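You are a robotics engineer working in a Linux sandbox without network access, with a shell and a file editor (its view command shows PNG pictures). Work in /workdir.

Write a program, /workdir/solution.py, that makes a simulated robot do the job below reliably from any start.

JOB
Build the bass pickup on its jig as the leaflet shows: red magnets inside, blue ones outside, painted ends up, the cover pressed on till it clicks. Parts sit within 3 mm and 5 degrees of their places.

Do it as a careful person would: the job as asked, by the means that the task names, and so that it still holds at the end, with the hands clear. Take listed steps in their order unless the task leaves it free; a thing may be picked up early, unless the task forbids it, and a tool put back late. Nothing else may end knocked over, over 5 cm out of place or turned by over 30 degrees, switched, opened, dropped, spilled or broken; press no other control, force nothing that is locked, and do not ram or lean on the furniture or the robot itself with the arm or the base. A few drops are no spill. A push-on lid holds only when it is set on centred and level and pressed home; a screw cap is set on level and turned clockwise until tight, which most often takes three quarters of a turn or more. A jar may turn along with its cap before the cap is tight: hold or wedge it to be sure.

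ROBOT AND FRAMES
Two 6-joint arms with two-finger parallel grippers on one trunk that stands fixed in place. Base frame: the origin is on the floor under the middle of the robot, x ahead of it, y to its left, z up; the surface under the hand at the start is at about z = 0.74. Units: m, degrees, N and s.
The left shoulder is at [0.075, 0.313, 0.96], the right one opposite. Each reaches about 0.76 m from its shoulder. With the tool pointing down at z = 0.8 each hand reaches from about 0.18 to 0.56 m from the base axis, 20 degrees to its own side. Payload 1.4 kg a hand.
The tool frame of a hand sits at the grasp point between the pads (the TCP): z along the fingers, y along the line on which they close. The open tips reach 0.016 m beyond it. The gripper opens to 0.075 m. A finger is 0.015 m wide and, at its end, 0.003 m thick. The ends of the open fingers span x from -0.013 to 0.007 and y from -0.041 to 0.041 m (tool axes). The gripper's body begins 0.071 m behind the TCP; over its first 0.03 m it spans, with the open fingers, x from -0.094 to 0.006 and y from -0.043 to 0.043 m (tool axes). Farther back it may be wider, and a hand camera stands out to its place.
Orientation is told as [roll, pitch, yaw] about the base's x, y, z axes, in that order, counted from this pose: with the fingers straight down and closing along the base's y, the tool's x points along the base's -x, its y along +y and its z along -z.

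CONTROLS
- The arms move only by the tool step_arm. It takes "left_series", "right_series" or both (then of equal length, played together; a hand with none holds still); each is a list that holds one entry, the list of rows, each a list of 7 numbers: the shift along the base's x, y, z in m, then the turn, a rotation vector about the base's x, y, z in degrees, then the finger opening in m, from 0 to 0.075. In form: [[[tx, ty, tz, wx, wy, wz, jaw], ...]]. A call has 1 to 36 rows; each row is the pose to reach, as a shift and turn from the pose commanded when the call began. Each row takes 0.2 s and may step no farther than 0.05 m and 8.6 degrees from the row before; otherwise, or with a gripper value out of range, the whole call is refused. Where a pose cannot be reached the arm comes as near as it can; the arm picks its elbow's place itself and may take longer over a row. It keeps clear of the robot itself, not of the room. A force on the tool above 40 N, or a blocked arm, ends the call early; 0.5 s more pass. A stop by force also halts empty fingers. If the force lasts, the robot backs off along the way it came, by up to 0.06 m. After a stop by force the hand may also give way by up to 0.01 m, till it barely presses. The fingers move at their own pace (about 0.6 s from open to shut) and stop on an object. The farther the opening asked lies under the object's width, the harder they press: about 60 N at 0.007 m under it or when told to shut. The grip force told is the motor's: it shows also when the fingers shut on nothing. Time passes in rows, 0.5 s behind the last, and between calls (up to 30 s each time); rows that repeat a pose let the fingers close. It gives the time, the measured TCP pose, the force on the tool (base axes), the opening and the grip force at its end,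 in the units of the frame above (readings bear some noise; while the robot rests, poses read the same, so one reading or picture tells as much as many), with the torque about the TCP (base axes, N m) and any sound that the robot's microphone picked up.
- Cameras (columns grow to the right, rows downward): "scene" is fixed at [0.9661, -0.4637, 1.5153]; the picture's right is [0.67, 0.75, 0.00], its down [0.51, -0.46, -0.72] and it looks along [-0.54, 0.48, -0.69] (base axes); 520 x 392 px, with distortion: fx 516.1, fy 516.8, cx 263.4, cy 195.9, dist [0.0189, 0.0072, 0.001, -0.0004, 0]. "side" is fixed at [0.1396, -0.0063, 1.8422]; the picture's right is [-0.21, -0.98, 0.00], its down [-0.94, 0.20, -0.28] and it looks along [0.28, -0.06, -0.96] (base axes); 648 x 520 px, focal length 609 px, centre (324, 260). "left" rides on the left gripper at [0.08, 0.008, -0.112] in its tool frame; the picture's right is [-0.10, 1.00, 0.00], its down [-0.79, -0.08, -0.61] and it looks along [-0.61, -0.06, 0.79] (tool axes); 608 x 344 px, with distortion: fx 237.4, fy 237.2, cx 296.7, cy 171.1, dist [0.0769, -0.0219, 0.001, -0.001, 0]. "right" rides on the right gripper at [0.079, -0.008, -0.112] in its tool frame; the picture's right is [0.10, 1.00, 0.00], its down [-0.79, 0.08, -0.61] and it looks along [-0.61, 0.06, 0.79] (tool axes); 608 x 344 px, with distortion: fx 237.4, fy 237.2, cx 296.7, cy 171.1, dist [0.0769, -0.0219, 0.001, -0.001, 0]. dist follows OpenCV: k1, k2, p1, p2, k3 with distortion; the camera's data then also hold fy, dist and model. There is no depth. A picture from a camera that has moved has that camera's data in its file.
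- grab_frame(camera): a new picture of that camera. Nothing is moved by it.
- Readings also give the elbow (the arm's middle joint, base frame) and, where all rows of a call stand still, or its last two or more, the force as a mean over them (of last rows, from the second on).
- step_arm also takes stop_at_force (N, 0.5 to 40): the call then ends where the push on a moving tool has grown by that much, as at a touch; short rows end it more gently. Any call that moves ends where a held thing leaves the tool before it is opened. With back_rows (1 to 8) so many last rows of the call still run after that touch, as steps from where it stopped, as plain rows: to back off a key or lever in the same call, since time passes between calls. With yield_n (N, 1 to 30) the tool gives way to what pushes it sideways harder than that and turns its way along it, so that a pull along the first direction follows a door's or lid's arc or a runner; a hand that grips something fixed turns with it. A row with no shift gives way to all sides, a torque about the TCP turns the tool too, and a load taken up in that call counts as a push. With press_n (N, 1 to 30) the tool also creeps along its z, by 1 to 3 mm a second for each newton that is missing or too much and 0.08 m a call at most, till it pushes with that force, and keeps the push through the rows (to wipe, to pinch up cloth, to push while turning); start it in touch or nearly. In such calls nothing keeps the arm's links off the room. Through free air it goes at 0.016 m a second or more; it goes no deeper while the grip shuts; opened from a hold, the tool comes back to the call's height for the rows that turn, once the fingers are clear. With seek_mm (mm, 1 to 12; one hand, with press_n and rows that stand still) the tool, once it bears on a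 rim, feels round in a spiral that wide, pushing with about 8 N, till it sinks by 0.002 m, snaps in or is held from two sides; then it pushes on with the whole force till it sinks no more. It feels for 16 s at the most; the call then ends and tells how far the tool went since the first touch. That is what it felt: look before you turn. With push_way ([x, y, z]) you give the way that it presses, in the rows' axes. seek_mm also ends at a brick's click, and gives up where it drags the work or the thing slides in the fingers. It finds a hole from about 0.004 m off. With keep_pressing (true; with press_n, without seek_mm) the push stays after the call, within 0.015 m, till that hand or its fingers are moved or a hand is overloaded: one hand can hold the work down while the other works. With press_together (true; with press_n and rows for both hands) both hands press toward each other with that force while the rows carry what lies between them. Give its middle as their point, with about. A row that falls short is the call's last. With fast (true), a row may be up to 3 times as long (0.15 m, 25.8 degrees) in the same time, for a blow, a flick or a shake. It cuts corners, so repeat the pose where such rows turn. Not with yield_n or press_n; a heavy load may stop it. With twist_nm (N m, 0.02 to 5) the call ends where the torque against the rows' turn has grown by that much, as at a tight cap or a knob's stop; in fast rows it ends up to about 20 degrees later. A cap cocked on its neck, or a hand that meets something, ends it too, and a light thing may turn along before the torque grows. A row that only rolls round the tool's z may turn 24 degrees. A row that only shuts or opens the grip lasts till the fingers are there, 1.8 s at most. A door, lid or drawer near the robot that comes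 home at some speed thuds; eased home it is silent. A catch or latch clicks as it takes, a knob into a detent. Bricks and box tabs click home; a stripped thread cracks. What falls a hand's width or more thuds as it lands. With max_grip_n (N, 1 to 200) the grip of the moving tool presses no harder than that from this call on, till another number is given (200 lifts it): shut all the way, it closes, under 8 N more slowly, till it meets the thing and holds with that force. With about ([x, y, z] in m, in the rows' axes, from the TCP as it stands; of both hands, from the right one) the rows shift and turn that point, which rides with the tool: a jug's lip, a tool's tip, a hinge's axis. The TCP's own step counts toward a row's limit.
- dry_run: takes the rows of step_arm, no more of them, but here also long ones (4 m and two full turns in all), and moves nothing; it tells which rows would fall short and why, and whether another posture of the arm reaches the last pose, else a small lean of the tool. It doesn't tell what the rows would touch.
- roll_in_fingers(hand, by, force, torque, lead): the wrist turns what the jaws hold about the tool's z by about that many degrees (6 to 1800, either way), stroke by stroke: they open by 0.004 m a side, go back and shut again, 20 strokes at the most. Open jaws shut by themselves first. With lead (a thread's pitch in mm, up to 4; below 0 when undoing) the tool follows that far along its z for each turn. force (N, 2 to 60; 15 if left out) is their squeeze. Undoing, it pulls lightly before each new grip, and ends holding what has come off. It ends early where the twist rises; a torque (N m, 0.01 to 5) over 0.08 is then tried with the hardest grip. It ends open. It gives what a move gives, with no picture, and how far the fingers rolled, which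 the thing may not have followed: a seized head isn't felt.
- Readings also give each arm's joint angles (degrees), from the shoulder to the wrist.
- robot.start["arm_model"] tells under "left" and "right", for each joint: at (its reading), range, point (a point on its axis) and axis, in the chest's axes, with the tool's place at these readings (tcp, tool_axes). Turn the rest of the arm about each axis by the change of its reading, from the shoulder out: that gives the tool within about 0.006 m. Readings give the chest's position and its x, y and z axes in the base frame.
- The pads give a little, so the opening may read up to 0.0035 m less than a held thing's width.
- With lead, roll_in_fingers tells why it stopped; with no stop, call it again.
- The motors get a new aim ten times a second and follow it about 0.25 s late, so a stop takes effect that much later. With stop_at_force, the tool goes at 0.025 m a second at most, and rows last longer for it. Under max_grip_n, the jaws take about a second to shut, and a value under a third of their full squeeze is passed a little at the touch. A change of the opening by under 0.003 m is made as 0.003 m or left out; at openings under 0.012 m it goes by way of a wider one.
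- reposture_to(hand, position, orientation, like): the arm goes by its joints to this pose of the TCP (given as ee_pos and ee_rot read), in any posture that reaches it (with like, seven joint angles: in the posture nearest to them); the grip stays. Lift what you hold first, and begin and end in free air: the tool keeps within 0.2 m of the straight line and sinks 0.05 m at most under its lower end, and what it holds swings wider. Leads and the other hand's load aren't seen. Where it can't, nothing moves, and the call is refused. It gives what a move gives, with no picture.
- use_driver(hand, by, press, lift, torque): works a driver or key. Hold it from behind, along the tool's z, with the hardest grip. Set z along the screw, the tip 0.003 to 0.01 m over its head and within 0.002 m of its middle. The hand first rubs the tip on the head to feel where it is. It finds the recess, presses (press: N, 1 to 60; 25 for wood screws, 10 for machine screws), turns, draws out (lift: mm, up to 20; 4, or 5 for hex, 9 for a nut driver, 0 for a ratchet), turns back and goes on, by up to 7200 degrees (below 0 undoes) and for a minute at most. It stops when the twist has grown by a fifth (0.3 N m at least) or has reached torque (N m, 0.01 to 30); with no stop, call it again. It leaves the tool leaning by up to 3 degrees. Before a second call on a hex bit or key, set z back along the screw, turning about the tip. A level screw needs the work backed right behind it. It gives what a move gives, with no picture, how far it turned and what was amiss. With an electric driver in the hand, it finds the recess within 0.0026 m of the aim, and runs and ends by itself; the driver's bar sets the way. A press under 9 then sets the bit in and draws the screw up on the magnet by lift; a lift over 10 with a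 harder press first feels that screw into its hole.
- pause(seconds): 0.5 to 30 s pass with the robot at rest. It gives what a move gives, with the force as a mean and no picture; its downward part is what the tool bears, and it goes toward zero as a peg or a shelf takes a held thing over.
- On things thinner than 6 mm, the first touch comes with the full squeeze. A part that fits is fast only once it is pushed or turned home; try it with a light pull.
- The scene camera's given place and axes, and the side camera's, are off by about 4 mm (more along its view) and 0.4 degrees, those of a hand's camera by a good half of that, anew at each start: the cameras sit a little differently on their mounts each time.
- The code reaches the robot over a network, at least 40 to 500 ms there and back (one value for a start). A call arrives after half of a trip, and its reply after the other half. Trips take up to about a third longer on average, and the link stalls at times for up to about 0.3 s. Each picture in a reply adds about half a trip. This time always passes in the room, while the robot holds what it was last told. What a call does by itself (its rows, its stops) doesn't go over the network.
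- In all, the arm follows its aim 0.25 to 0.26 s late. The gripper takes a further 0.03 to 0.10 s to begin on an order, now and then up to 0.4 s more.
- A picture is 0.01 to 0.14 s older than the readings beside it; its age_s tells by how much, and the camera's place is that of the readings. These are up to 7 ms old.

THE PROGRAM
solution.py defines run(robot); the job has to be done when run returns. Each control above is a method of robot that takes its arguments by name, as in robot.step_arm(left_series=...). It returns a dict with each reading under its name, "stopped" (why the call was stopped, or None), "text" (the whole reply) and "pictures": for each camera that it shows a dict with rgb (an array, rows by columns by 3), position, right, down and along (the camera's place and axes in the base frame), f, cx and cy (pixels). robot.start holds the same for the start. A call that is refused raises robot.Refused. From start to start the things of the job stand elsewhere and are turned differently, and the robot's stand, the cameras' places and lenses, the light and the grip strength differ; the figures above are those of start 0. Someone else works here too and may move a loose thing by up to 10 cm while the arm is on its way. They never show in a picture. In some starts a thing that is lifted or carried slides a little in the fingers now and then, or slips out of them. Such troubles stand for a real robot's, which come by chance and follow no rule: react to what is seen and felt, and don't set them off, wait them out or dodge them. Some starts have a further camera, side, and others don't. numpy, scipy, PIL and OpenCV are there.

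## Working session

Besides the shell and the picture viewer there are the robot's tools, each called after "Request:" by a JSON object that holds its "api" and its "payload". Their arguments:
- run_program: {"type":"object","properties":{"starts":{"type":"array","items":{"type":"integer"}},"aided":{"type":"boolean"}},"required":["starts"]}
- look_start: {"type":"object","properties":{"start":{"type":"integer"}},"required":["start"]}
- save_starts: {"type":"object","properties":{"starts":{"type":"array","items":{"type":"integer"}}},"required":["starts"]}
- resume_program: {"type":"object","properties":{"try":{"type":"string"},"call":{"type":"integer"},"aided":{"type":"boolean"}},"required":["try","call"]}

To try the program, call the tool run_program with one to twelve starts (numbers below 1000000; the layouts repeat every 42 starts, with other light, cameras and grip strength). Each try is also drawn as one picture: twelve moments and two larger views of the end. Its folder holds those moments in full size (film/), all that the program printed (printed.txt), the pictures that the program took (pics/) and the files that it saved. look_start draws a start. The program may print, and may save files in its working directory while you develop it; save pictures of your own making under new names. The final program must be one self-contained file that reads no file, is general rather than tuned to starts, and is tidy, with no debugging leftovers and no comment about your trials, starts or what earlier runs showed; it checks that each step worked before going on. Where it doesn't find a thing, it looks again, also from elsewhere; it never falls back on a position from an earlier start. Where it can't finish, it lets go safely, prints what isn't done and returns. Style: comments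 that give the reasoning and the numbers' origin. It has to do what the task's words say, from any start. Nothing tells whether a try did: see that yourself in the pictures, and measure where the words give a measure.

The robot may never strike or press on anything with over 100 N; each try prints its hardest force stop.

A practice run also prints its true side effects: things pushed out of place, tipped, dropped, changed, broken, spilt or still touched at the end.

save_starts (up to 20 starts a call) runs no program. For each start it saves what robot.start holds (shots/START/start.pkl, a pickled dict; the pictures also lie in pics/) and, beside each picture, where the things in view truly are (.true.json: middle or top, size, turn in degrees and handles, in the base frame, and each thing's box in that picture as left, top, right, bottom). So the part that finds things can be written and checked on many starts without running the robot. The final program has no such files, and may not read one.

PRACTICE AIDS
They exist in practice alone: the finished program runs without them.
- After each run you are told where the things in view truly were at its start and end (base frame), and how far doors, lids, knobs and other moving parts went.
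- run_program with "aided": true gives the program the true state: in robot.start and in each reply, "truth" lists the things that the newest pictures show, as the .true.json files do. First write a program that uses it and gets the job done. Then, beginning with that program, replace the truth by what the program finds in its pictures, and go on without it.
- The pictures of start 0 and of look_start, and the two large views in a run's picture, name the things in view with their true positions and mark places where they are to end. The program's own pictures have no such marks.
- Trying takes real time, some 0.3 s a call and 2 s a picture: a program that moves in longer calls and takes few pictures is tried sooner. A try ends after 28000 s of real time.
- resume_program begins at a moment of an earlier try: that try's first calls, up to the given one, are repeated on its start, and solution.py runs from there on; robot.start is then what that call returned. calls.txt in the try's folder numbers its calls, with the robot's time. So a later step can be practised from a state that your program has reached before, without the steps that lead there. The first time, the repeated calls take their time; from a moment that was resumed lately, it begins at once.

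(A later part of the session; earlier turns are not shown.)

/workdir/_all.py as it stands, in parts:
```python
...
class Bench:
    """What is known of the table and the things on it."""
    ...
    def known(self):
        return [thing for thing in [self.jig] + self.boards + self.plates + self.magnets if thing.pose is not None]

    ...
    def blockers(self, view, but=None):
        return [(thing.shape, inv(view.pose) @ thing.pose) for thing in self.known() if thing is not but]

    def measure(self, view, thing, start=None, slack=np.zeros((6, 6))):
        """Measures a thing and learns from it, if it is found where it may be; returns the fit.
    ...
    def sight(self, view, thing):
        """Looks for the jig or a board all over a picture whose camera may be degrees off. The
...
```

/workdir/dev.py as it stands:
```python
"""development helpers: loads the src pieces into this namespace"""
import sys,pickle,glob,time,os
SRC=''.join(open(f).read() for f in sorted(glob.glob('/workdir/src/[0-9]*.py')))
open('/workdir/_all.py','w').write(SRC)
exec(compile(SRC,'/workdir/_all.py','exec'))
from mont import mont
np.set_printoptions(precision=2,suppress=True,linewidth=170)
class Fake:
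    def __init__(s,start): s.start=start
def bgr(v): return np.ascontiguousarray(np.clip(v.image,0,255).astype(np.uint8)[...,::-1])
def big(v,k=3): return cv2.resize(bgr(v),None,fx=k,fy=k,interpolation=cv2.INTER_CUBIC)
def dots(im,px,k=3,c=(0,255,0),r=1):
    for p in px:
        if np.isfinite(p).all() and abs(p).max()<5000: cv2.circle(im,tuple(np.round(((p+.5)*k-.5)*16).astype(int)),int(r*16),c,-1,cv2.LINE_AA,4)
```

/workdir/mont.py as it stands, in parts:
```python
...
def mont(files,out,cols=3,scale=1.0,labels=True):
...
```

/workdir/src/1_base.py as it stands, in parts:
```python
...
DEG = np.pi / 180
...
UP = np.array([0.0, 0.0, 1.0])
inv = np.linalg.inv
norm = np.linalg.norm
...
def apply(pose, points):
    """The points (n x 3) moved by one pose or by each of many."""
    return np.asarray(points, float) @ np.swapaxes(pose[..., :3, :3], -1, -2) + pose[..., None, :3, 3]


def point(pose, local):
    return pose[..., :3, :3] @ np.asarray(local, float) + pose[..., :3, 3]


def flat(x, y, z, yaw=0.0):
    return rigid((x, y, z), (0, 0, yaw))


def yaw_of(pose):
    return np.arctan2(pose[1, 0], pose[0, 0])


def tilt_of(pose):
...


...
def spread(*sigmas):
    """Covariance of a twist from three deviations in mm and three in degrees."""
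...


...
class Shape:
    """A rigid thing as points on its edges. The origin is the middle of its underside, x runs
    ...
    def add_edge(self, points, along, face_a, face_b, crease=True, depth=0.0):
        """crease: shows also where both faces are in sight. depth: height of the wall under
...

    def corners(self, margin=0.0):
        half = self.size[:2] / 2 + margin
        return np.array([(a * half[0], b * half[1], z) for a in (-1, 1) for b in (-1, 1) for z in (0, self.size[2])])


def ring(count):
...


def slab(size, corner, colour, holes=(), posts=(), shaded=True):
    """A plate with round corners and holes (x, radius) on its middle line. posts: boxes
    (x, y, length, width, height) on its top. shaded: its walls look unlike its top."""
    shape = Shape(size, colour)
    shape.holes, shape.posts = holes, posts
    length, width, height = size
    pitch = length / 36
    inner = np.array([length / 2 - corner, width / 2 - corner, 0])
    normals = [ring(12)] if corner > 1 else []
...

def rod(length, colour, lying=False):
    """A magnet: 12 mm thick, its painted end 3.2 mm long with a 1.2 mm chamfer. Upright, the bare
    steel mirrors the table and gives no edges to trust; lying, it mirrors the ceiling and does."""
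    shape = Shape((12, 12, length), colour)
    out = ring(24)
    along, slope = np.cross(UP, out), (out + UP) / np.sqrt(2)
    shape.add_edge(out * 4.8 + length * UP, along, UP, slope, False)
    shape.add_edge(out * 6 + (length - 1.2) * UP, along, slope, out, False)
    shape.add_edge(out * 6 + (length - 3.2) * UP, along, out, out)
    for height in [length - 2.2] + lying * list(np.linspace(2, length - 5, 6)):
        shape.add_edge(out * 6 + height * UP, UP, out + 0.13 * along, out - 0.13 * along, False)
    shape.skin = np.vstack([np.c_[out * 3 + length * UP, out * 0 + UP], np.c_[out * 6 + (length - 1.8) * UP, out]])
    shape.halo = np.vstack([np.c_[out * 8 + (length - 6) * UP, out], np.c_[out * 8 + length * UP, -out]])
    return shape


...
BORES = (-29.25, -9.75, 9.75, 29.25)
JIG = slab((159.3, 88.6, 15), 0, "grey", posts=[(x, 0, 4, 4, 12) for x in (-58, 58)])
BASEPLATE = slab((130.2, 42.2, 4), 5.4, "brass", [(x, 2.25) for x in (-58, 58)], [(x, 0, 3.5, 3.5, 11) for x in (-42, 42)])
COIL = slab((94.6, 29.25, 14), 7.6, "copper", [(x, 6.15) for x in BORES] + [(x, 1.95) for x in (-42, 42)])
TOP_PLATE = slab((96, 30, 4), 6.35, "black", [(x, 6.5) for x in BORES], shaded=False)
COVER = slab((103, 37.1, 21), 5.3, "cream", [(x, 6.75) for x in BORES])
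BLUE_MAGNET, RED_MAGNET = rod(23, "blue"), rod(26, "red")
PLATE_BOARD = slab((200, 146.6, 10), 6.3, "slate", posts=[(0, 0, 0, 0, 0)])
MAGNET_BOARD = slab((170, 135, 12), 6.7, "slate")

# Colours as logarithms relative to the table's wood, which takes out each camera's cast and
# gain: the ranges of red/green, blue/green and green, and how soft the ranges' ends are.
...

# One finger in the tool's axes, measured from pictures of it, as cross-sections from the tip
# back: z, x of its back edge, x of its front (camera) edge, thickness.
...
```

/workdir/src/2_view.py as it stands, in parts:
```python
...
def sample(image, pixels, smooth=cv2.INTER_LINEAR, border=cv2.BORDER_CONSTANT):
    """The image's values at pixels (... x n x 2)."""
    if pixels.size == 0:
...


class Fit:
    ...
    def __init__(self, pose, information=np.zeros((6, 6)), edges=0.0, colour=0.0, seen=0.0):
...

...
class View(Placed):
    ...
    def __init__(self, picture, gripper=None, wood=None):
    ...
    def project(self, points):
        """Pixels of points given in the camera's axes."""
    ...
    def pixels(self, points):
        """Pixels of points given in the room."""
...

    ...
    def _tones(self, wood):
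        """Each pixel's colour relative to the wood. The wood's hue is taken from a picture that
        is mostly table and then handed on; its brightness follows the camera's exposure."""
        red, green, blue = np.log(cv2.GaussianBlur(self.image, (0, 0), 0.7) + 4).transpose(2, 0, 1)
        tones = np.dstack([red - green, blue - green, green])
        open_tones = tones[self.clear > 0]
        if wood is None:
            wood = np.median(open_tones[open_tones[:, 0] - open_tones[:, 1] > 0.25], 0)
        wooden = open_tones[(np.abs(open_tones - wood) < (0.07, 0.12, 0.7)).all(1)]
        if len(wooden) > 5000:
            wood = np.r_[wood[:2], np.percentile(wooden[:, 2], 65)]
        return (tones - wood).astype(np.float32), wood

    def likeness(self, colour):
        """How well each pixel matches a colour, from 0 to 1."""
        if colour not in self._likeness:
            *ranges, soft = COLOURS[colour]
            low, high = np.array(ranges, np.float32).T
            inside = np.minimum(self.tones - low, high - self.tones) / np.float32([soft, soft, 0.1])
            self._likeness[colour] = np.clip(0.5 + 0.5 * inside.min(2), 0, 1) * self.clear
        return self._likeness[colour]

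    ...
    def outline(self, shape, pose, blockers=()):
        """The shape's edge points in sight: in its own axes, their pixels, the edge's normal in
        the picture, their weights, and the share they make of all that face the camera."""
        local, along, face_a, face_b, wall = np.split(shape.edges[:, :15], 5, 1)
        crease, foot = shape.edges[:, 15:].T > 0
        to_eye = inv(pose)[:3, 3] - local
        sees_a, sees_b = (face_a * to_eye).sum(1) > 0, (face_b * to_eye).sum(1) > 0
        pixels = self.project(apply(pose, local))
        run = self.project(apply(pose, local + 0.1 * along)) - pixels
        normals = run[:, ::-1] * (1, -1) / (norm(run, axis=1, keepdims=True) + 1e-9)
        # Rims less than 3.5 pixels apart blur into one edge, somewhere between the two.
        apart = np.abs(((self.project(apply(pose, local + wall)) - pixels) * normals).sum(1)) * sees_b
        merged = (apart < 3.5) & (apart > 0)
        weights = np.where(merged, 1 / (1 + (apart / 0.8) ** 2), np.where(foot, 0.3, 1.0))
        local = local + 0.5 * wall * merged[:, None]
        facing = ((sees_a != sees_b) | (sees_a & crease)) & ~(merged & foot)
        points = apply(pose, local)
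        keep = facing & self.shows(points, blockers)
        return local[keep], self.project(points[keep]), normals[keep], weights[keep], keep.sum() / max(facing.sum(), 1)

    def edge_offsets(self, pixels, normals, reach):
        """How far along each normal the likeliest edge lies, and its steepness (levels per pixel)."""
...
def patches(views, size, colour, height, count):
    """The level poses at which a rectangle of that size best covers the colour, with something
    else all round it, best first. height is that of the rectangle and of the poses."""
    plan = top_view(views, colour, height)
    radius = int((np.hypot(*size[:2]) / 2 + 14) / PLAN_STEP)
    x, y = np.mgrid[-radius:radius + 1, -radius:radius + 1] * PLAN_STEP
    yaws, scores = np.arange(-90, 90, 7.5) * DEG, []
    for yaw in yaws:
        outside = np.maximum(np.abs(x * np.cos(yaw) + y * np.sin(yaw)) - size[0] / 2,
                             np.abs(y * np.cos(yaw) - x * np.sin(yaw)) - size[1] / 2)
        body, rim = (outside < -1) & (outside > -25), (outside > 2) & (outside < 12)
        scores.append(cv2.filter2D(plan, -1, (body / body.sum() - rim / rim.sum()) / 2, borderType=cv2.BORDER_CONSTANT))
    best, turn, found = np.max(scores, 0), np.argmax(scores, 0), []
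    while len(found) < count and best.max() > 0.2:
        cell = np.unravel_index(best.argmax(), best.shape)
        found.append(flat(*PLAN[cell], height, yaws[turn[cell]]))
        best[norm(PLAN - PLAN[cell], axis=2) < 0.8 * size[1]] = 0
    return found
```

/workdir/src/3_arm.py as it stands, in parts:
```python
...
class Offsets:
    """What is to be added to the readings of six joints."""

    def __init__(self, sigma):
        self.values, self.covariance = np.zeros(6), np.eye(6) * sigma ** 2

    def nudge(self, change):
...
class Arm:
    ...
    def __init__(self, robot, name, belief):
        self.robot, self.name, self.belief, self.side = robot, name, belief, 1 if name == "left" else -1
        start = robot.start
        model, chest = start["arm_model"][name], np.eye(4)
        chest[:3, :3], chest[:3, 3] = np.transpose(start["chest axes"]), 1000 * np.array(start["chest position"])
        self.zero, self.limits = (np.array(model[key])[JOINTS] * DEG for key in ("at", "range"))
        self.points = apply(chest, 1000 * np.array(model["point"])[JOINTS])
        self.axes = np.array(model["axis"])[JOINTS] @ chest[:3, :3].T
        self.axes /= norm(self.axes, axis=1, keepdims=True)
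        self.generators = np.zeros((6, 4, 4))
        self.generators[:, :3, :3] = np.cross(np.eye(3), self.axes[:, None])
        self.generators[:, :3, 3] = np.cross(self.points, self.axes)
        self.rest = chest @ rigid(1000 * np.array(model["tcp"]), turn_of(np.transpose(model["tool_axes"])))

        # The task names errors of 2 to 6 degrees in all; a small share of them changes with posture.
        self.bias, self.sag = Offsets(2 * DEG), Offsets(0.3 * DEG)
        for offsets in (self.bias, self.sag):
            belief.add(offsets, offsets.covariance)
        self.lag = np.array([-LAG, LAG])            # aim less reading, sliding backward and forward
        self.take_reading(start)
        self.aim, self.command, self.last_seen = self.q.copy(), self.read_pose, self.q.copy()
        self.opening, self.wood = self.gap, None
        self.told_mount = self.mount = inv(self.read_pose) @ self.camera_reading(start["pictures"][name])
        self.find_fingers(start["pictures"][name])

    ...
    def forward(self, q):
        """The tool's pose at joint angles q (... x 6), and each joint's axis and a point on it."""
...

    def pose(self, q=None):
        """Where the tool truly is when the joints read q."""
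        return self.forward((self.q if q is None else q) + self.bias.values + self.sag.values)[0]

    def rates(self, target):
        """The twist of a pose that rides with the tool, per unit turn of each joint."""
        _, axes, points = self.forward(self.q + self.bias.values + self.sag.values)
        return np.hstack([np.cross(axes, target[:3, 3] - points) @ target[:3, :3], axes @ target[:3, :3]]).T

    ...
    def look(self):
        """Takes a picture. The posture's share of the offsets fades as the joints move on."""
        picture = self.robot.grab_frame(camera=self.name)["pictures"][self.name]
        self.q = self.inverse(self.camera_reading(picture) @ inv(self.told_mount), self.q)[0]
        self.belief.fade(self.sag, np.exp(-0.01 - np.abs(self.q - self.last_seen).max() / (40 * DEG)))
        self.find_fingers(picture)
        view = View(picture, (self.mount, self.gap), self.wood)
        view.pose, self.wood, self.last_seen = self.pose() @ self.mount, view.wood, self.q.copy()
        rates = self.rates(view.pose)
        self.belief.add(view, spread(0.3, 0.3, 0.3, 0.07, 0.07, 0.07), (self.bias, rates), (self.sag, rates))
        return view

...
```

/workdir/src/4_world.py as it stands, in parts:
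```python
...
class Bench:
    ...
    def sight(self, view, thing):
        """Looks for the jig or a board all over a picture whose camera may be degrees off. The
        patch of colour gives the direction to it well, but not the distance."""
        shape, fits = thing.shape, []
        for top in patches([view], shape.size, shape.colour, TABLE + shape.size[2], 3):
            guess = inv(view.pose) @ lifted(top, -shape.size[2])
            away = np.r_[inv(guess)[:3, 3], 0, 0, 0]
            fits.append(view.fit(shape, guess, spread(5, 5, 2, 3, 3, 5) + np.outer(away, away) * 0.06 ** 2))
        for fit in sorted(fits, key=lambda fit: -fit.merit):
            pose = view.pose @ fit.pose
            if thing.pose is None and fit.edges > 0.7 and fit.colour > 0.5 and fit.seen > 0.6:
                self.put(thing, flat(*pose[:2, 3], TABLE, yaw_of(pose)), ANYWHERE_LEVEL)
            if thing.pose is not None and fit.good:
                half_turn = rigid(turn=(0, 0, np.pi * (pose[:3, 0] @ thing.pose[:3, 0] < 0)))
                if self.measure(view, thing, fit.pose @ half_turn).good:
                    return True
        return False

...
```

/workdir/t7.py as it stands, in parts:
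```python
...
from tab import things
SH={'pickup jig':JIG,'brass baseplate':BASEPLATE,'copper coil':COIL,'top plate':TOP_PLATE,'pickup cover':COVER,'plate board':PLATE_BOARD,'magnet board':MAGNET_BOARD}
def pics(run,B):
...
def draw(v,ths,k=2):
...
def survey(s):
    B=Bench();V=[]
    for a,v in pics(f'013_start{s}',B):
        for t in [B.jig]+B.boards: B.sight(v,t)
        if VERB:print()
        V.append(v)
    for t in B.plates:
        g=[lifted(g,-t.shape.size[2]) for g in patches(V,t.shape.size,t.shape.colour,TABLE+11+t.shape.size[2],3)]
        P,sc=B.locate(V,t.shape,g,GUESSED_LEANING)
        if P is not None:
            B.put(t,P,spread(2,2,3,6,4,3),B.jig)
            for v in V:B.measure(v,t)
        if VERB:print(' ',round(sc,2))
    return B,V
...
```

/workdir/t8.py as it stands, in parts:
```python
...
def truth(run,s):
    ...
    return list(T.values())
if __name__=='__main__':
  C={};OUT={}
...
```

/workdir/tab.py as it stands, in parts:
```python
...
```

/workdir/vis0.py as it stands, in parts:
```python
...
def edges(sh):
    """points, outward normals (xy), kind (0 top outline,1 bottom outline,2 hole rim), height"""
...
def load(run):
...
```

View /workdir/v/a.png

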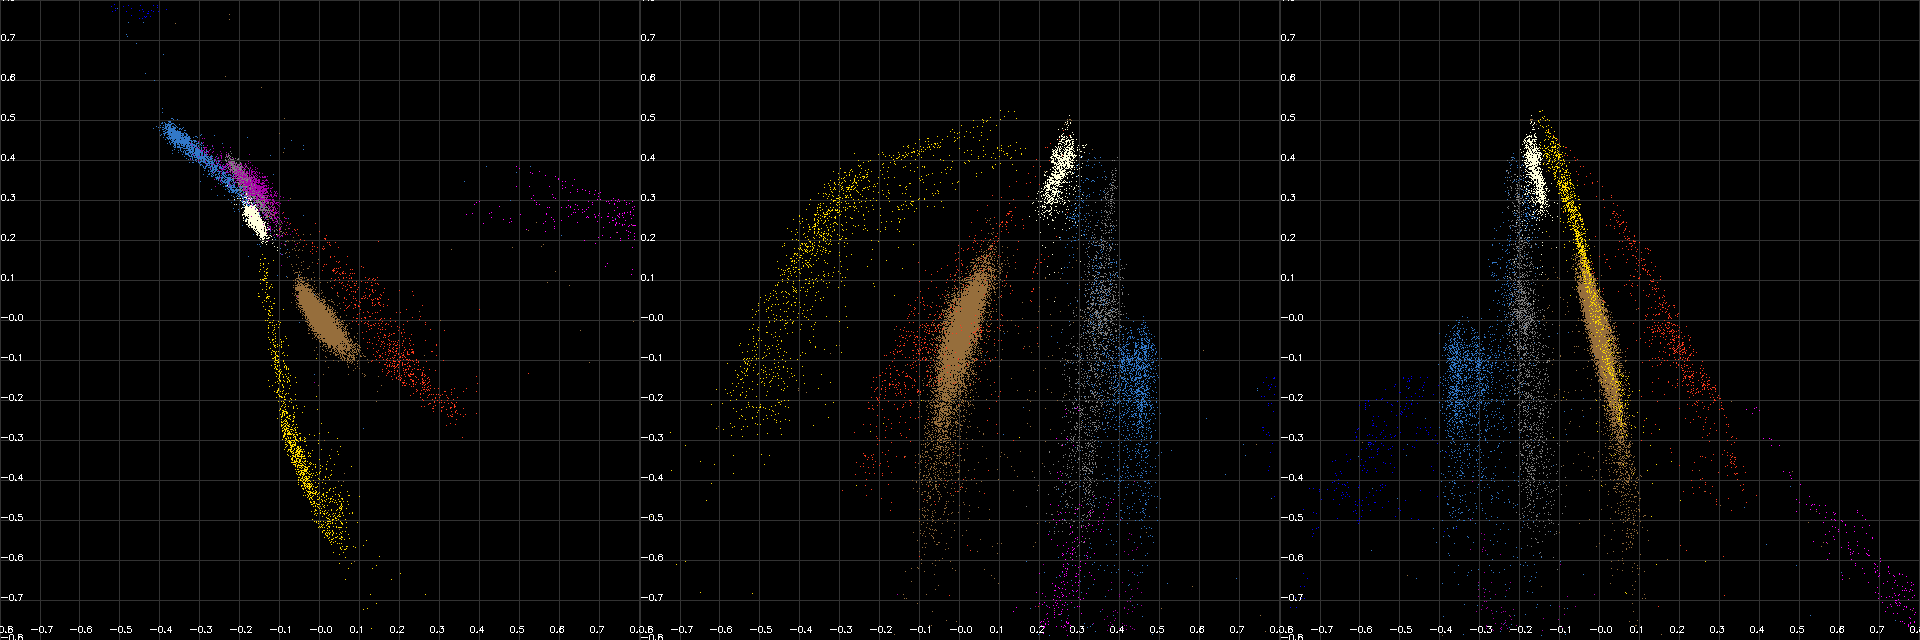

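```bash
cd /workdir; python3 - <<'E'
s=open('src/1_base.py').read()
a=s.index("# Colours as logarithms");b=s.index("# One finger in")
s=s[:a]+'''# Colours as logarithms relative to the table's wood, which takes out each camera's cast and gain.
# The ranges are those measured on the parts, glare included. "Pink" is red + 0.65 blue: the
# wood's grain leaves it unchanged, so it tells pale brass and copper from the table.
COLOURS = {     # red/green, blue/green, pink, green
    "grey": ((-0.26, -0.08), (0.2, 0.46), (-0.02, 0.12), (-0.9, 0.6)),
    "slate": ((-0.5, -0.24), (0.3, 0.6), (-0.15, 0.03), (-1.0, 0.2)),
    "brass": ((-0.17, 0.15), (-0.75, 0.19), (-0.45, -0.045), (-0.6, 0.7)),
    "copper": ((-0.1, 0.45), (-0.35, 0.26), (0.07, 0.33), (-0.7, 0.6)),
    "cream": ((-0.22, -0.09), (0.16, 0.33), (-0.05, 0.06), (0.12, 0.8)),
    "black": ((-0.33, 0.0), (0.1, 0.55), (-0.1, 0.2), (-2.5, -0.6)),
    "red": ((0.25, 3.0), (0.05, 0.8), (0.45, 4.0), (-2.5, 0.2)),
    "blue": ((-2.0, -0.25), (0.64, 2.0), (-0.5, 0.5), (-2.0, 0.2)),
}
COLOUR_SOFTNESS = np.float32([0.03, 0.04, 0.02, 0.1])

'''+s[b:]
open('src/1_base.py','w').write(s)
s=open('src/2_view.py').read()
s=s.replace("        return (tones - wood).astype(np.float32), wood\n","        red, blue, green = (tones - wood).astype(np.float32).transpose(2, 0, 1)\n        return np.dstack([red, blue, red + 0.65 * blue, green]), wood\n")
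s=s.replace('''            *ranges, soft = COLOURS[colour]
            low, high = np.array(ranges, np.float32).T
            inside = np.minimum(self.tones - low, high - self.tones) / np.float32([soft, soft, 0.1])''','''            low, high = np.float32(COLOURS[colour]).T
            inside = np.minimum(self.tones - low, high - self.tones) / COLOUR_SOFTNESS''')
open('src/2_view.py','w').write(s)
s=open('src/3_arm.py').read()
s=s.replace('''    def __init__(self, sigma):
        self.values, self.covariance = np.zeros(6), np.eye(6) * sigma ** 2
''','''    def __init__(self, covariance):
        self.values, self.covariance = np.zeros(6), covariance
''')
s=s.replace('''        # The task names errors of 2 to 6 degrees in all; a small share of them changes with posture.
        self.bias, self.sag = Offsets(2 * DEG), Offsets(0.3 * DEG)
''','''        # The readings are off by a few mm but by up to 6 degrees at the fingertips, as the task
        # says. Fixed joint offsets of that effect explain it, but for a share that goes with posture.
        working = np.array([10, 45, 70, 65, 90, 10]) * DEG
        per_twist = inv(self.rates(self.forward(working)[0], working))
        self.bias = Offsets(per_twist @ spread(4, 4, 4, 2.2, 2.8, 3) @ per_twist.T)
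        self.sag = Offsets(np.eye(6) * (0.3 * DEG) ** 2)
''')
s=s.replace('''    def pose(self, q=None):
        """Where the tool truly is when the joints read q."""
        return self.forward((self.q if q is None else q) + self.bias.values + self.sag.values)[0]

    def rates(self, target):
        """The twist of a pose that rides with the tool, per unit turn of each joint."""
        _, axes, points = self.forward(self.q + self.bias.values + self.sag.values)
''','''    def true(self, q=None):
        """The true joint angles at the readings q (by default the present ones)."""
        return (self.q if q is None else q) + self.bias.values + self.sag.values

    def pose(self, q=None):
        """Where the tool truly is when the joints read q."""
        return self.forward(self.true(q))[0]

    def rates(self, target, angles):
        """The twist of a pose that rides with the tool, per unit turn of each joint."""
        _, axes, points = self.forward(angles)
''').replace("rates = self.rates(view.pose)","rates = self.rates(view.pose, self.true())")
open('src/3_arm.py','w').write(s)
E
cat > t12.py <<'E'
from t7 import *
C,OUT=pickle.load(open('reg.pkl','rb'))
acc={}
for s in range(12):
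    B=Bench()
    for (a,v),P in zip(pics(f'013_start{s}',B),OUT[s][0]):
        v.pose=P
        for n,z in(('plate board',17),('magnet board',12)):
            Q=OUT[s][1][n];y,x=np.mgrid[-85:85:.25,-110:110:.25]
            px=v.pixels(apply(Q,np.c_[x.ravel(),y.ravel(),x.ravel()*0+z]).reshape(x.shape+(3,)))
            if norm(P[:3,3]-Q[:3,3])>370: continue
            im=sample(v.image,px);im[sample(v.clear,px)<.99]=np.nan;acc.setdefault(n,[]).append(im.astype(np.float16))
ims=[]
for n in acc:
    im=np.nan_to_num(np.nanmedian(np.array(acc[n],np.float32),0))[...,::-1].astype(np.uint8).copy()
    for u in range(-100,101,20):
        cv2.line(im,(440+4*u,0),(440+4*u,12),(0,0,255));cv2.putText(im,str(u),(430+4*u,24),0,.4,(0,0,255))
        cv2.line(im,(0,340+4*u),(12,340+4*u),(0,0,255));cv2.putText(im,str(u),(14,344+4*u),0,.4,(0,0,255))
    ims.append(im)
mont(ims,'v/a.png',2)
E
python3 t12.py 2>/dev/null
```

```text
(no output)
```

View /workdir/v/a.png

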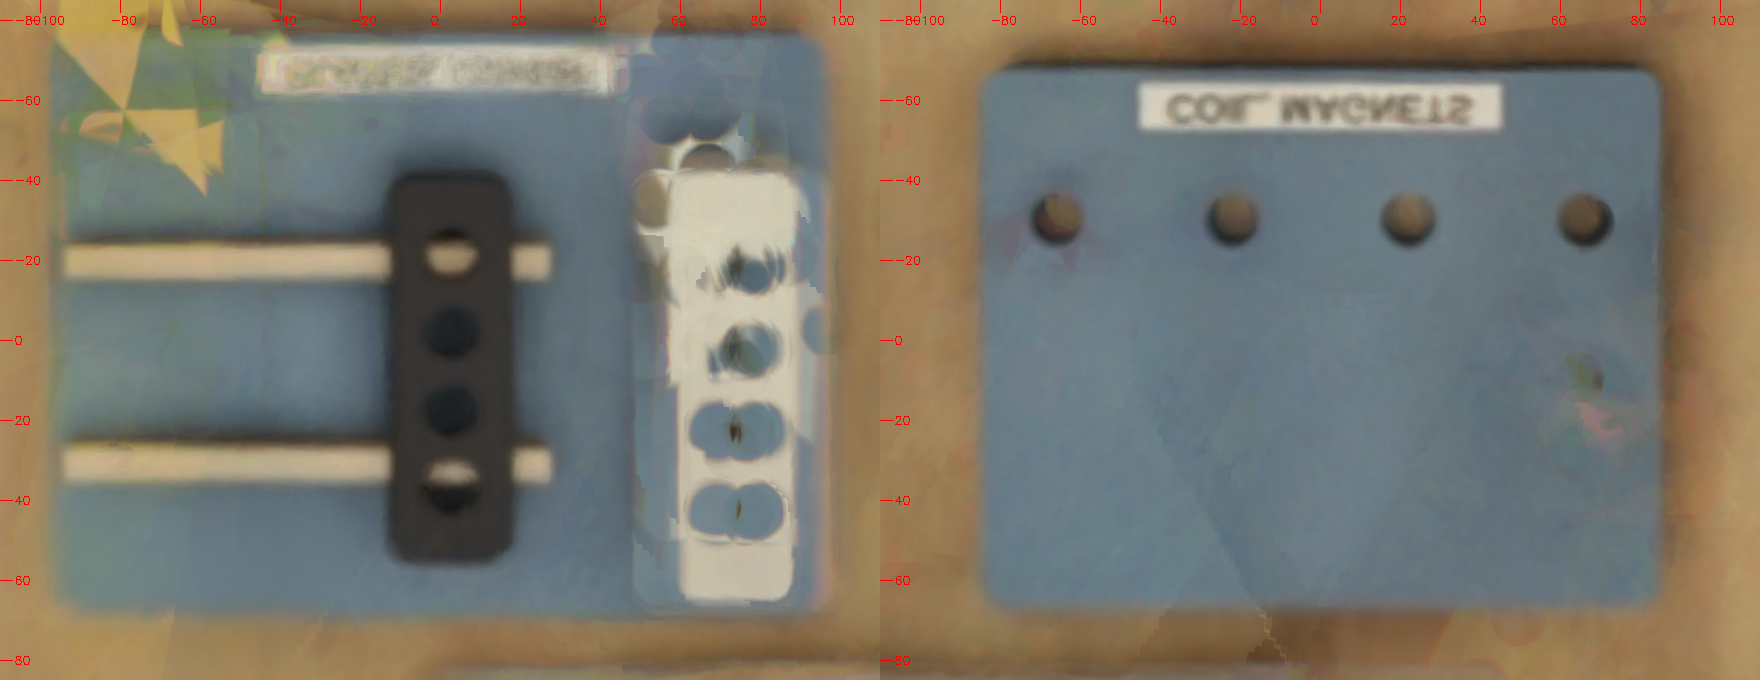

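```bash
cd /workdir; python3 - <<'E'
s=open('src/1_base.py').read()
a=s.index("def slab(");b=s.index("def rod(")
s=s[:a]+'''def rectangle(length, width, corner, pitch):
    """Points round a rectangle with round corners, and the outward normal at each."""
    inner = np.array([length / 2 - corner, width / 2 - corner, 0])
    normals = [ring(12)] if corner else []
    points = [np.sign(n) * inner + n * corner for n in normals]
    for axis in (0, 1):
        count = max(int(2 * inner[1 - axis] / pitch), min(7, int(inner[1 - axis])))
        run = np.outer((np.arange(count) + 0.5) / count * 2 - 1, np.eye(3)[1 - axis] * inner[1 - axis])
        for outward in (np.eye(3)[axis], -np.eye(3)[axis]):
            points.append(run + outward * (inner[axis] + corner))
            normals.append(np.tile(outward, (count, 1)))
    return np.vstack(points), np.vstack(normals)


def slab(size, corner, colour, holes=(), posts=(), shaded=True):
    """A plate with round corners, holes (x, y, radius) and posts on its top (x, y, length,
    width, height). shaded: its walls look unlike its top."""
    shape = Shape(size, colour)
    shape.holes, shape.posts = holes, posts
    length, width, height = size
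    points, normals = rectangle(length, width, corner, length / 36)
    shape.halo = np.vstack([np.c_[points + margin * normals + z * UP, way * normals][start::4]
                            for margin, start in ((3, 0), (9, 2)) for z, way in ((0, 1), (height, -1))])
    shape.add_rim(points, normals, height, shaded * height, shaded, True)
    for x, y, radius in holes:
        outward = ring(14 if radius > 4 else 6)
        shape.add_rim(outward * radius + (x, y, 0), -outward, height, 0, shaded, not shaded)
    for x, y, long, wide, high in posts:
        if wide > 5:                # a pin is too thin for its two sides to be told apart
            points, normals = rectangle(long, wide, 0, 8)
            shape.add_rim(points + (x, y, 0), normals, height + high, 0, True, False)
    shape.skin = np.array([(x, y, height, *UP) for x in np.linspace(3 - length / 2, length / 2 - 3, 12)
                           for y in np.linspace(3 - width / 2, width / 2 - 3, 4)
                           if all(np.hypot(x - a, y - b) > radius + 1.5 for a, b, radius in holes)])
    return shape


'''+s[b:]
s=s.replace('''    def corners(self''','''    def add_rim(self, points, normals, height, depth, crease, foot_shows):
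        along = np.cross(UP, normals)
        self.add_edge(points + height * UP, along, UP, normals, crease, depth)
        if foot_shows:
            self.add_edge(points, along, -UP, normals, False, -depth)

    def corners(self''')
a=s.index("JIG = slab");b=s.index("# Colours as log")
s=s[:a]+'''JIG = slab((159.3, 88.6, 15), 0, "grey", posts=[(x, 0, 4, 4, 12) for x in (-58, 58)])
BASEPLATE = slab((130.2, 42.2, 4), 5.4, "brass", [(x, 0, 2.25) for x in (-58, 58)], [(x, 0, 3.5, 3.5, 11) for x in (-42, 42)])
COIL = slab((94.6, 29.25, 14), 7.6, "copper", [(x, 0, 6.15) for x in BORES] + [(x, 0, 1.95) for x in (-42, 42)])
TOP_PLATE = slab((96, 30, 4), 6.35, "black", [(x, 0, 6.5) for x in BORES], shaded=False)
COVER = slab((103, 37.1, 21), 5.3, "cream", [(x, 0, 6.75) for x in BORES])
BLUE_MAGNET, RED_MAGNET = rod(23, "blue"), rod(26, "red")
PLATE_BOARD = slab((200, 150, 10), 6.3, "slate", posts=[(-33.2, y, 122.5, 9, 7) for y in (-19.7, 31)])
MAGNET_BOARD = slab((170, 135, 12), 6.7, "slate", [(x, -30, 6.5) for x in (-66, -22, 22, 66)])

'''+s[b:]
open('src/1_base.py','w').write(s)
s=open('src/2_view.py').read()
s=s.replace("np.arange(-90, 90, 7.5)","np.arange(-180, 0, 7.5)").replace('''height is that of the rectangle and of the poses."""''','''height is that of the rectangle and of the poses; their y
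    points away from the robot, as the boards' does."""''')
open('src/2_view.py','w').write(s)
E
cat > t13.py <<'E'
from t7 import *
def groups(v,sh,P,bl,acc,name):
    l,p,n,w,_=v.outline(sh,P,bl)
    if len(l)<8:return
    o,st=v.edge_offsets(p,n,3)
    for i in range(len(l)):
        if st[i]<5: continue
        e=sh.edges[np.argmin(norm(sh.edges[:,:3]-l[i],axis=1))];out=e[9:12]
        if abs(out).max()<.99 and not any(np.hypot(l[i,0]-a,l[i,1]-b)<r+.5 for a,b,r in sh.holes): continue
        rate=(v.project(apply(P,l[i:i+1]+.1*out))[0]-p[i])@n[i]*10
        if abs(rate)<.4: continue
        hole=[r for a,b,r in sh.holes if np.hypot(l[i,0]-a,l[i,1]-b)<r+.5]
        near=(inv(P)[:3,3]-l[i])@out>0
        key=(name,f'hole{hole[0]}' if hole else ('x' if abs(out[0])>.9 else 'y')+(f'{l[i,:2]@abs(out[:2]):+.0f}' if 'board' in name else ''),round(l[i,2],1),'near' if near else 'far')
        acc.setdefault(key,[]).append(o[i]/rate)
def report(acc):
    for k in sorted(acc):
        a=np.array(acc[k])
        if len(a)>25: print(k,len(a),f'{np.median(a):+.2f} mad {1.48*np.median(abs(a-np.median(a))):.2f}')
if __name__=='__main__':
  C,OUT=pickle.load(open('reg.pkl','rb'));acc={}
  for s in range(12):
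    B=Bench()
    for t in [B.jig]+B.boards+B.plates:t.pose=OUT[s][1][t.name]
    for (a,v),P in zip(pics(f'013_start{s}',B),OUT[s][0]):
        v.pose=P
        for t in [B.jig]+B.boards:
            if norm((P-t.pose)[:3,3])<390:groups(v,t.shape,inv(P)@t.pose,B.blockers(v,t),acc,t.name)
  report(acc)
E
python3 t8.py >/dev/null; python3 t13.py
```

```text
('jig', 'x', np.float64(0.0), 'near') 75 -0.55 mad 0.38
('jig', 'x', np.float64(7.5), 'near') 86 -0.49 mad 0.52
('jig', 'x', np.float64(15.0), 'far') 360 -0.06 mad 0.40
('jig', 'x', np.float64(15.0), 'near') 78 +0.02 mad 0.08
('jig', 'y', np.float64(0.0), 'near') 226 -0.16 mad 0.44
('jig', 'y', np.float64(7.5), 'near') 306 -1.84 mad 0.29
('jig', 'y', np.float64(15.0), 'far') 380 -0.05 mad 0.35
('jig', 'y', np.float64(15.0), 'near') 228 +0.19 mad 0.21
('magnet board', 'hole6.5', np.float64(12.0), 'far') 527 +0.12 mad 0.28
('magnet board', 'hole6.5', np.float64(12.0), 'near') 548 -0.07 mad 0.26
('magnet board', 'x+85', np.float64(6.0), 'near') 82 -2.12 mad 0.20
('magnet board', 'x+85', np.float64(12.0), 'far') 295 +0.11 mad 0.22
('magnet board', 'x-85', np.float64(6.0), 'near') 109 -2.14 mad 0.20
('magnet board', 'x-85', np.float64(12.0), 'far') 324 -0.02 mad 0.22
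('magnet board', 'y+68', np.float64(12.0), 'far') 379 -0.06 mad 0.26
('magnet board', 'y-68', np.float64(0.0), 'near') 143 -0.90 mad 0.69
('magnet board', 'y-68', np.float64(6.0), 'near') 518 -1.35 mad 0.29
('magnet board', 'y-68', np.float64(12.0), 'near') 143 +0.01 mad 0.39
('plate board', 'x+100', np.float64(5.0), 'near') 70 +0.29 mad 0.79
('plate board', 'x+100', np.float64(10.0), 'far') 211 +0.00 mad 0.27
('plate board', 'x+28', np.float64(17.0), 'far') 96 -0.15 mad 0.32
('plate board', 'x+28', np.float64(17.0), 'near') 37 -0.46 mad 0.22
('plate board', 'x-100', np.float64(5.0), 'near') 74 -1.50 mad 0.64
('plate board', 'x-100', np.float64(10.0), 'far') 226 +0.06 mad 0.47
('plate board', 'x-94', np.float64(17.0), 'far') 68 -0.54 mad 0.38
('plate board', 'y+26', np.float64(17.0), 'near') 133 -0.95 mad 0.32
('plate board', 'y+36', np.float64(17.0), 'far') 127 -0.11 mad 0.23
('plate board', 'y+75', np.float64(10.0), 'far') 362 -0.42 mad 0.41
('plate board', 'y-15', np.float64(17.0), 'far') 162 -0.28 mad 0.20
('plate board', 'y-24', np.float64(17.0), 'near') 164 -0.70 mad 0.27
('plate board', 'y-75', np.float64(5.0), 'near') 459 -0.80 mad 1.09
```

```bash
cd /workdir; python3 - <<'E'
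s=open('src/1_base.py').read()
s=s.replace('slab((200, 150, 10), 6.3, "slate", posts=[(-33.2, y, 122.5, 9, 7) for y in (-19.7, 31)])','slab((200, 149.5, 10), 6.3, "slate", posts=[(-33, y, 122, 8, 7) for y in (-19.5, 31.4)])')
open('src/1_base.py','w').write(s)
s=open('src/2_view.py').read()
s=s.replace("        local = local + 0.5 * wall * merged[:, None]\n","").replace("# Rims less than 3.5 pixels apart blur into one edge, somewhere between the two.","# Rims less than 3.5 pixels apart blur into one edge, which lies less surely at the upper one.")
open('src/2_view.py','w').write(s)
s=open('t13.py').read()
s=s.replace("'near' if near else 'far')","('near%d'%min(4,abs((v.project(apply(P,l[i:i+1]+e[12:15]))[0]-p[i])@n[i]))) if near else 'far')").replace("round(l[i,2],1)","float(round(l[i,2],1))")
s=s[:s.index("if __name__")]+'''
if __name__=='__main__':
    from t8 import truth
    B=Bench();T=truth('008_start15',15);acc={};V=[]
    for th in [B.jig]+B.boards+B.plates:
        x=[x for x in T if SH.get(x['name']) is th.shape][0];lev=x['tilt']==0
        z=x['foot_top_z'][0]*1000 if lev else x['centre'][2]*1000-x['size'][2]*500
        B.put(th,flat(x['centre'][0]*1000,x['centre'][1]*1000,z,x['yaw']*DEG),spread(.3,.3,.3,.1,.1,.3) if lev else spread(1.5,1.5,1.5,x['tilt'],x['tilt'],1))
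    for a,v in pics('008_start15',B):
        B.sight(v,B.jig)
        for t in B.known():
            f=B.measure(v,t)
            if f.good and norm((v.pose-t.pose)[:3,3])<230:groups(v,t.shape,f.pose,B.blockers(v,t),acc,t.name)
        print();V.append(draw(v,B.known()))
    report(acc);print([a.bias.values/DEG for a in B.A.values()])
    for t in B.known():print(t.name,t.pose[:3,3],tilt_of(t.pose)/DEG)
    mont(V[4:22:2],'v/a.png',3,.53)
'''
open('t13.py','w').write(s)
E
python3 t13.py | cut -c1-230
```

```text
('baseplate', 'hole2.25', 4.0, 'far') 36 -0.02 mad 0.13
('baseplate', 'hole2.25', 4.0, 'near0') 36 -0.04 mad 0.08
('baseplate', 'x', 4.0, 'far') 89 +0.01 mad 0.08
('baseplate', 'y', 4.0, 'far') 296 -0.01 mad 0.08
('baseplate', 'y', 4.0, 'near0') 75 -0.01 mad 0.09
('baseplate', 'y', 4.0, 'near1') 61 -0.01 mad 0.30
('coil', 'hole1.95', 14.0, 'far') 28 +0.02 mad 0.09
('coil', 'hole1.95', 14.0, 'near0') 32 +0.03 mad 0.08
('coil', 'hole6.15', 14.0, 'far') 139 +0.03 mad 0.05
('coil', 'hole6.15', 14.0, 'near0') 147 +0.00 mad 0.06
('coil', 'x', 14.0, 'far') 49 +0.03 mad 0.05
('coil', 'y', -0.0, 'near4') 69 +0.40 mad 0.07
('coil', 'y', 14.0, 'far') 237 -0.02 mad 0.08
('coil', 'y', 14.0, 'near4') 66 -0.01 mad 0.06
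('cover', 'hole6.75', 21.0, 'far') 35 -0.02 mad 0.06
('cover', 'hole6.75', 21.0, 'near0') 37 -0.05 mad 0.08
('cover', 'y', -0.0, 'near4') 38 -0.03 mad 0.14
('cover', 'y', 21.0, 'far') 26 +0.02 mad 0.03
('cover', 'y', 21.0, 'near4') 45 +0.02 mad 0.03
('jig', 'x', 0.0, 'near4') 29 -0.46 mad 0.76
('jig', 'x', 15.0, 'far') 159 -0.00 mad 0.15
('jig', 'x', 15.0, 'near4') 47 +0.01 mad 0.07
('jig', 'y', -0.0, 'near4') 66 -0.02 mad 0.37
('jig', 'y', 15.0, 'far') 417 +0.01 mad 0.12
('jig', 'y', 15.0, 'near0') 31 +0.01 mad 0.02
('jig', 'y', 15.0, 'near4') 70 +0.00 mad 0.04
('magnet board', 'hole6.5', 12.0, 'far') 148 -0.13 mad 0.10
('magnet board', 'hole6.5', 12.0, 'near0') 170 -0.13 mad 0.11
('magnet board', 'x+85', 12.0, 'far') 88 +0.00 mad 0.04
('magnet board', 'x-85', 12.0, 'far') 120 +0.01 mad 0.13
('magnet board', 'y+68', 12.0, 'far') 177 -0.02 mad 0.10
('magnet board', 'y-68', -0.0, 'near4') 32 -1.01 mad 0.38
('magnet board', 'y-68', 12.0, 'far') 121 -0.01 mad 0.05
('magnet board', 'y-68', 12.0, 'near4') 31 +0.05 mad 0.04
('plate board', 'x+100', 10.0, 'far') 35 +0.01 mad 0.06
('plate board', 'x+28', 17.0, 'far') 69 -0.03 mad 0.11
('plate board', 'x-100', 10.0, 'far') 162 +0.04 mad 0.10
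('plate board', 'x-94', 17.0, 'far') 54 -0.38 mad 0.21
('plate board', 'y+27', 17.0, 'near0') 106 -0.18 mad 0.10
('plate board', 'y+35', 17.0, 'far') 107 -0.12 mad 0.08
('plate board', 'y+75', 10.0, 'far') 249 -0.01 mad 0.09
('plate board', 'y-16', 17.0, 'far') 91 -0.14 mad 0.07
('plate board', 'y-24', 17.0, 'near0') 86 -0.18 mad 0.09
('plate board', 'y-75', 10.0, 'far') 28 +0.16 mad 0.41
('top plate', 'hole6.5', 0.0, 'near0') 357 -0.01 mad 0.27
('top plate', 'hole6.5', 4.0, 'far') 316 +0.04 mad 0.14
('top plate', 'x', -0.0, 'near0') 42 +0.00 mad 0.09
('top plate', 'x', 4.0, 'far') 122 -0.02 mad 0.08
('top plate', 'y', -0.0, 'near0') 297 +0.01 mad 0.12
('top plate', 'y', 4.0, 'far') 471 +0.02 mad 0.09
[array([ 0.68, -1.67,  2.6 , -3.05,  0.97, -1.64]), array([-0.35,  1.48, -2.27,  2.37,  0.57, -0.42])]
jig [470.39  49.79 740.01] 0.0956042320559959
plate board [470.72 265.26 739.95] 0.13455321779277565
magnet board [ 469.75 -165.13  739.91] 0.05789105469973223
baseplate [385.06 312.01 747.63] 18.171756909949465
coil [ 504.62 -165.1   752.09] 0.01973169172731425
top plate [476.89 262.12 757.01] 0.09463251256978455
cover [476.83 192.29 749.9 ] 0.013031540145647849
```

```bash
cd /workdir; sed -i 's/(x, -30, 6.5)/(x, -30, 6.6)/; s/(-33, y, 122, 8, 7)/(-33, y, 121.6, 7.7, 7)/' src/1_base.py; sed -i 's/fit.edges > 0.7 and fit.colour > 0.5 and fit.seen > 0.6/fit.good and fit.edges > 0.7 and fit.seen > 0.6/' src/4_world.py
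cat > t14.py <<'E'
from t8 import *
import t7;t7.VERB=len(sys.argv)<4
for s in [int(a) for a in sys.argv[1:]]:
    t0=time.time();B,V=survey(s);T=truth(f'013_start{s}',s);o=''
    for t in [B.jig]+B.boards+B.plates:
        if t.pose is None: o+=f' {t.name} MISSING |';continue
        x=[x for x in T if SH.get(x['name']) is t.shape][0]
        c=point(t.pose,(0,0,x['size'][2]*500))-np.array(x['centre'])*1000
        o+=f" {t.name[:5]} {c[0]:.0f},{c[1]:.0f},{c[2]:.0f} y{(yaw_of(t.pose)/DEG-x['yaw']+90)%180-90:.0f} t{tilt_of(t.pose)/DEG-x['tilt']:.0f} |"
    print(s,o,f'{time.time()-t0:.0f}s',flush=True)
    mont([draw(v,B.known()) for v in V],f'v/s{s}.png',2,.8)
E
export OMP_NUM_THREADS=1 OPENBLAS_NUM_THREADS=1; python3 t14.py 0 1 2 3 4 5 > o1 & python3 t14.py 6 7 8 9 10 11 > o2; wait; cat o1 o2
```

```text
0  jig -7,-1,1 y-0 t0 | plate -1,-47,0 y-1 t0 | magne -8,-1,-0 y-0 t0 | basep -6,-2,3 y-0 t1 | coil -9,-1,-0 y-0 t0 | top p -6,-1,1 y-0 t1 | cover -7,-1,2 y-1 t1 | 10s
1  jig 4,2,0 y1 t0 | plate 2,3,1 y1 t0 | magne 6,2,0 y1 t0 | basep 0,1,2 y0 t-0 | coil 5,3,1 y0 t1 | top p 0,2,1 y0 t0 | cover 1,2,2 y0 t0 | 8s
2  jig -8,1,1 y1 t0 | plate -10,2,1 y0 t0 | magne -5,1,-0 y1 t0 | basep -11,1,3 y0 t0 | coil -6,4,0 y0 t0 | top p -10,2,0 y0 t1 | cover -10,2,1 y0 t1 | 9s
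3  jig -6,0,1 y0 t0 | plate board MISSING | magne -6,0,-0 y-0 t0 | basep -7,-0,2 y1 t0 | coil -6,-0,-1 y0 t-1 | top p -7,1,0 y0 t1 | cover -7,0,1 y0 t0 | 9s
4  jig -2,0,0 y0 t0 | plate -3,0,1 y-0 t0 | magne -1,0,0 y0 t0 | basep -3,0,2 y-0 t-1 | coil -2,1,2 y0 t1 | top p -4,1,1 y0 t2 | cover -3,1,1 y0 t0 | 10s
5  jig -5,1,0 y0 t0 | plate board MISSING | magne -4,1,0 y0 t0 | basep -6,1,1 y0 t1 | coil -4,0,1 y-0 t1 | top p -6,2,0 y-0 t0 | cover -6,2,1 y-0 t0 | 9s
6  jig -1,-7,0 y2 t0 | plate -6,-3,0 y2 t0 | magne 5,-6,0 y1 t0 | basep -10,-4,2 y2 t0 | coil 7,-5,-0 y1 t1 | top plate MISSING | cover -6,-6,1 y2 t0 | 9s
7  jig 0,0,0 y0 t0 | plate -1,-1,1 y-0 t0 | magne 1,0,0 y0 t0 | basep -1,-1,0 y-0 t0 | coil 0,0,0 y0 t1 | top p -1,-0,-1 y-0 t0 | cover -0,1,-0 y-0 t0 | 9s
8  jig -6,2,0 y1 t0 | plate -7,2,1 y1 t0 | magne -3,3,0 y1 t0 | basep -8,1,2 y0 t-0 | coil -3,2,1 y0 t0 | top p -8,2,-0 y1 t1 | cover -8,2,0 y1 t0 | 10s
9  jig -6,-1,0 y-0 t0 | plate -4,-0,1 y-0 t0 | magne -7,-0,-0 y-0 t0 | basep -4,-1,2 y-0 t-1 | coil -9,0,1 y-1 t1 | top p -6,-1,1 y-1 t1 | cover -5,1,2 y-0 t-0 | 9s
10  jig 0,-1,0 y-0 t0 | plate 1,-1,1 y-0 t0 | magne -0,-1,0 y-0 t0 | basep 1,-1,3 y-0 t1 | coil -0,-1,1 y-0 t1 | top p 1,-1,0 y-0 t1 | cover 0,-1,1 y0 t0 | 10s
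11  jig -8,-2,1 y0 t0 | plate -9,-3,0 y0 t0 | magne -8,-3,-0 y0 t0 | basep -9,-3,1 y0 t-1 | coil -9,-2,1 y-0 t1 | top p -9,-1,0 y0 t2 | cover -8,-2,1 y1 t1 | 10s
```

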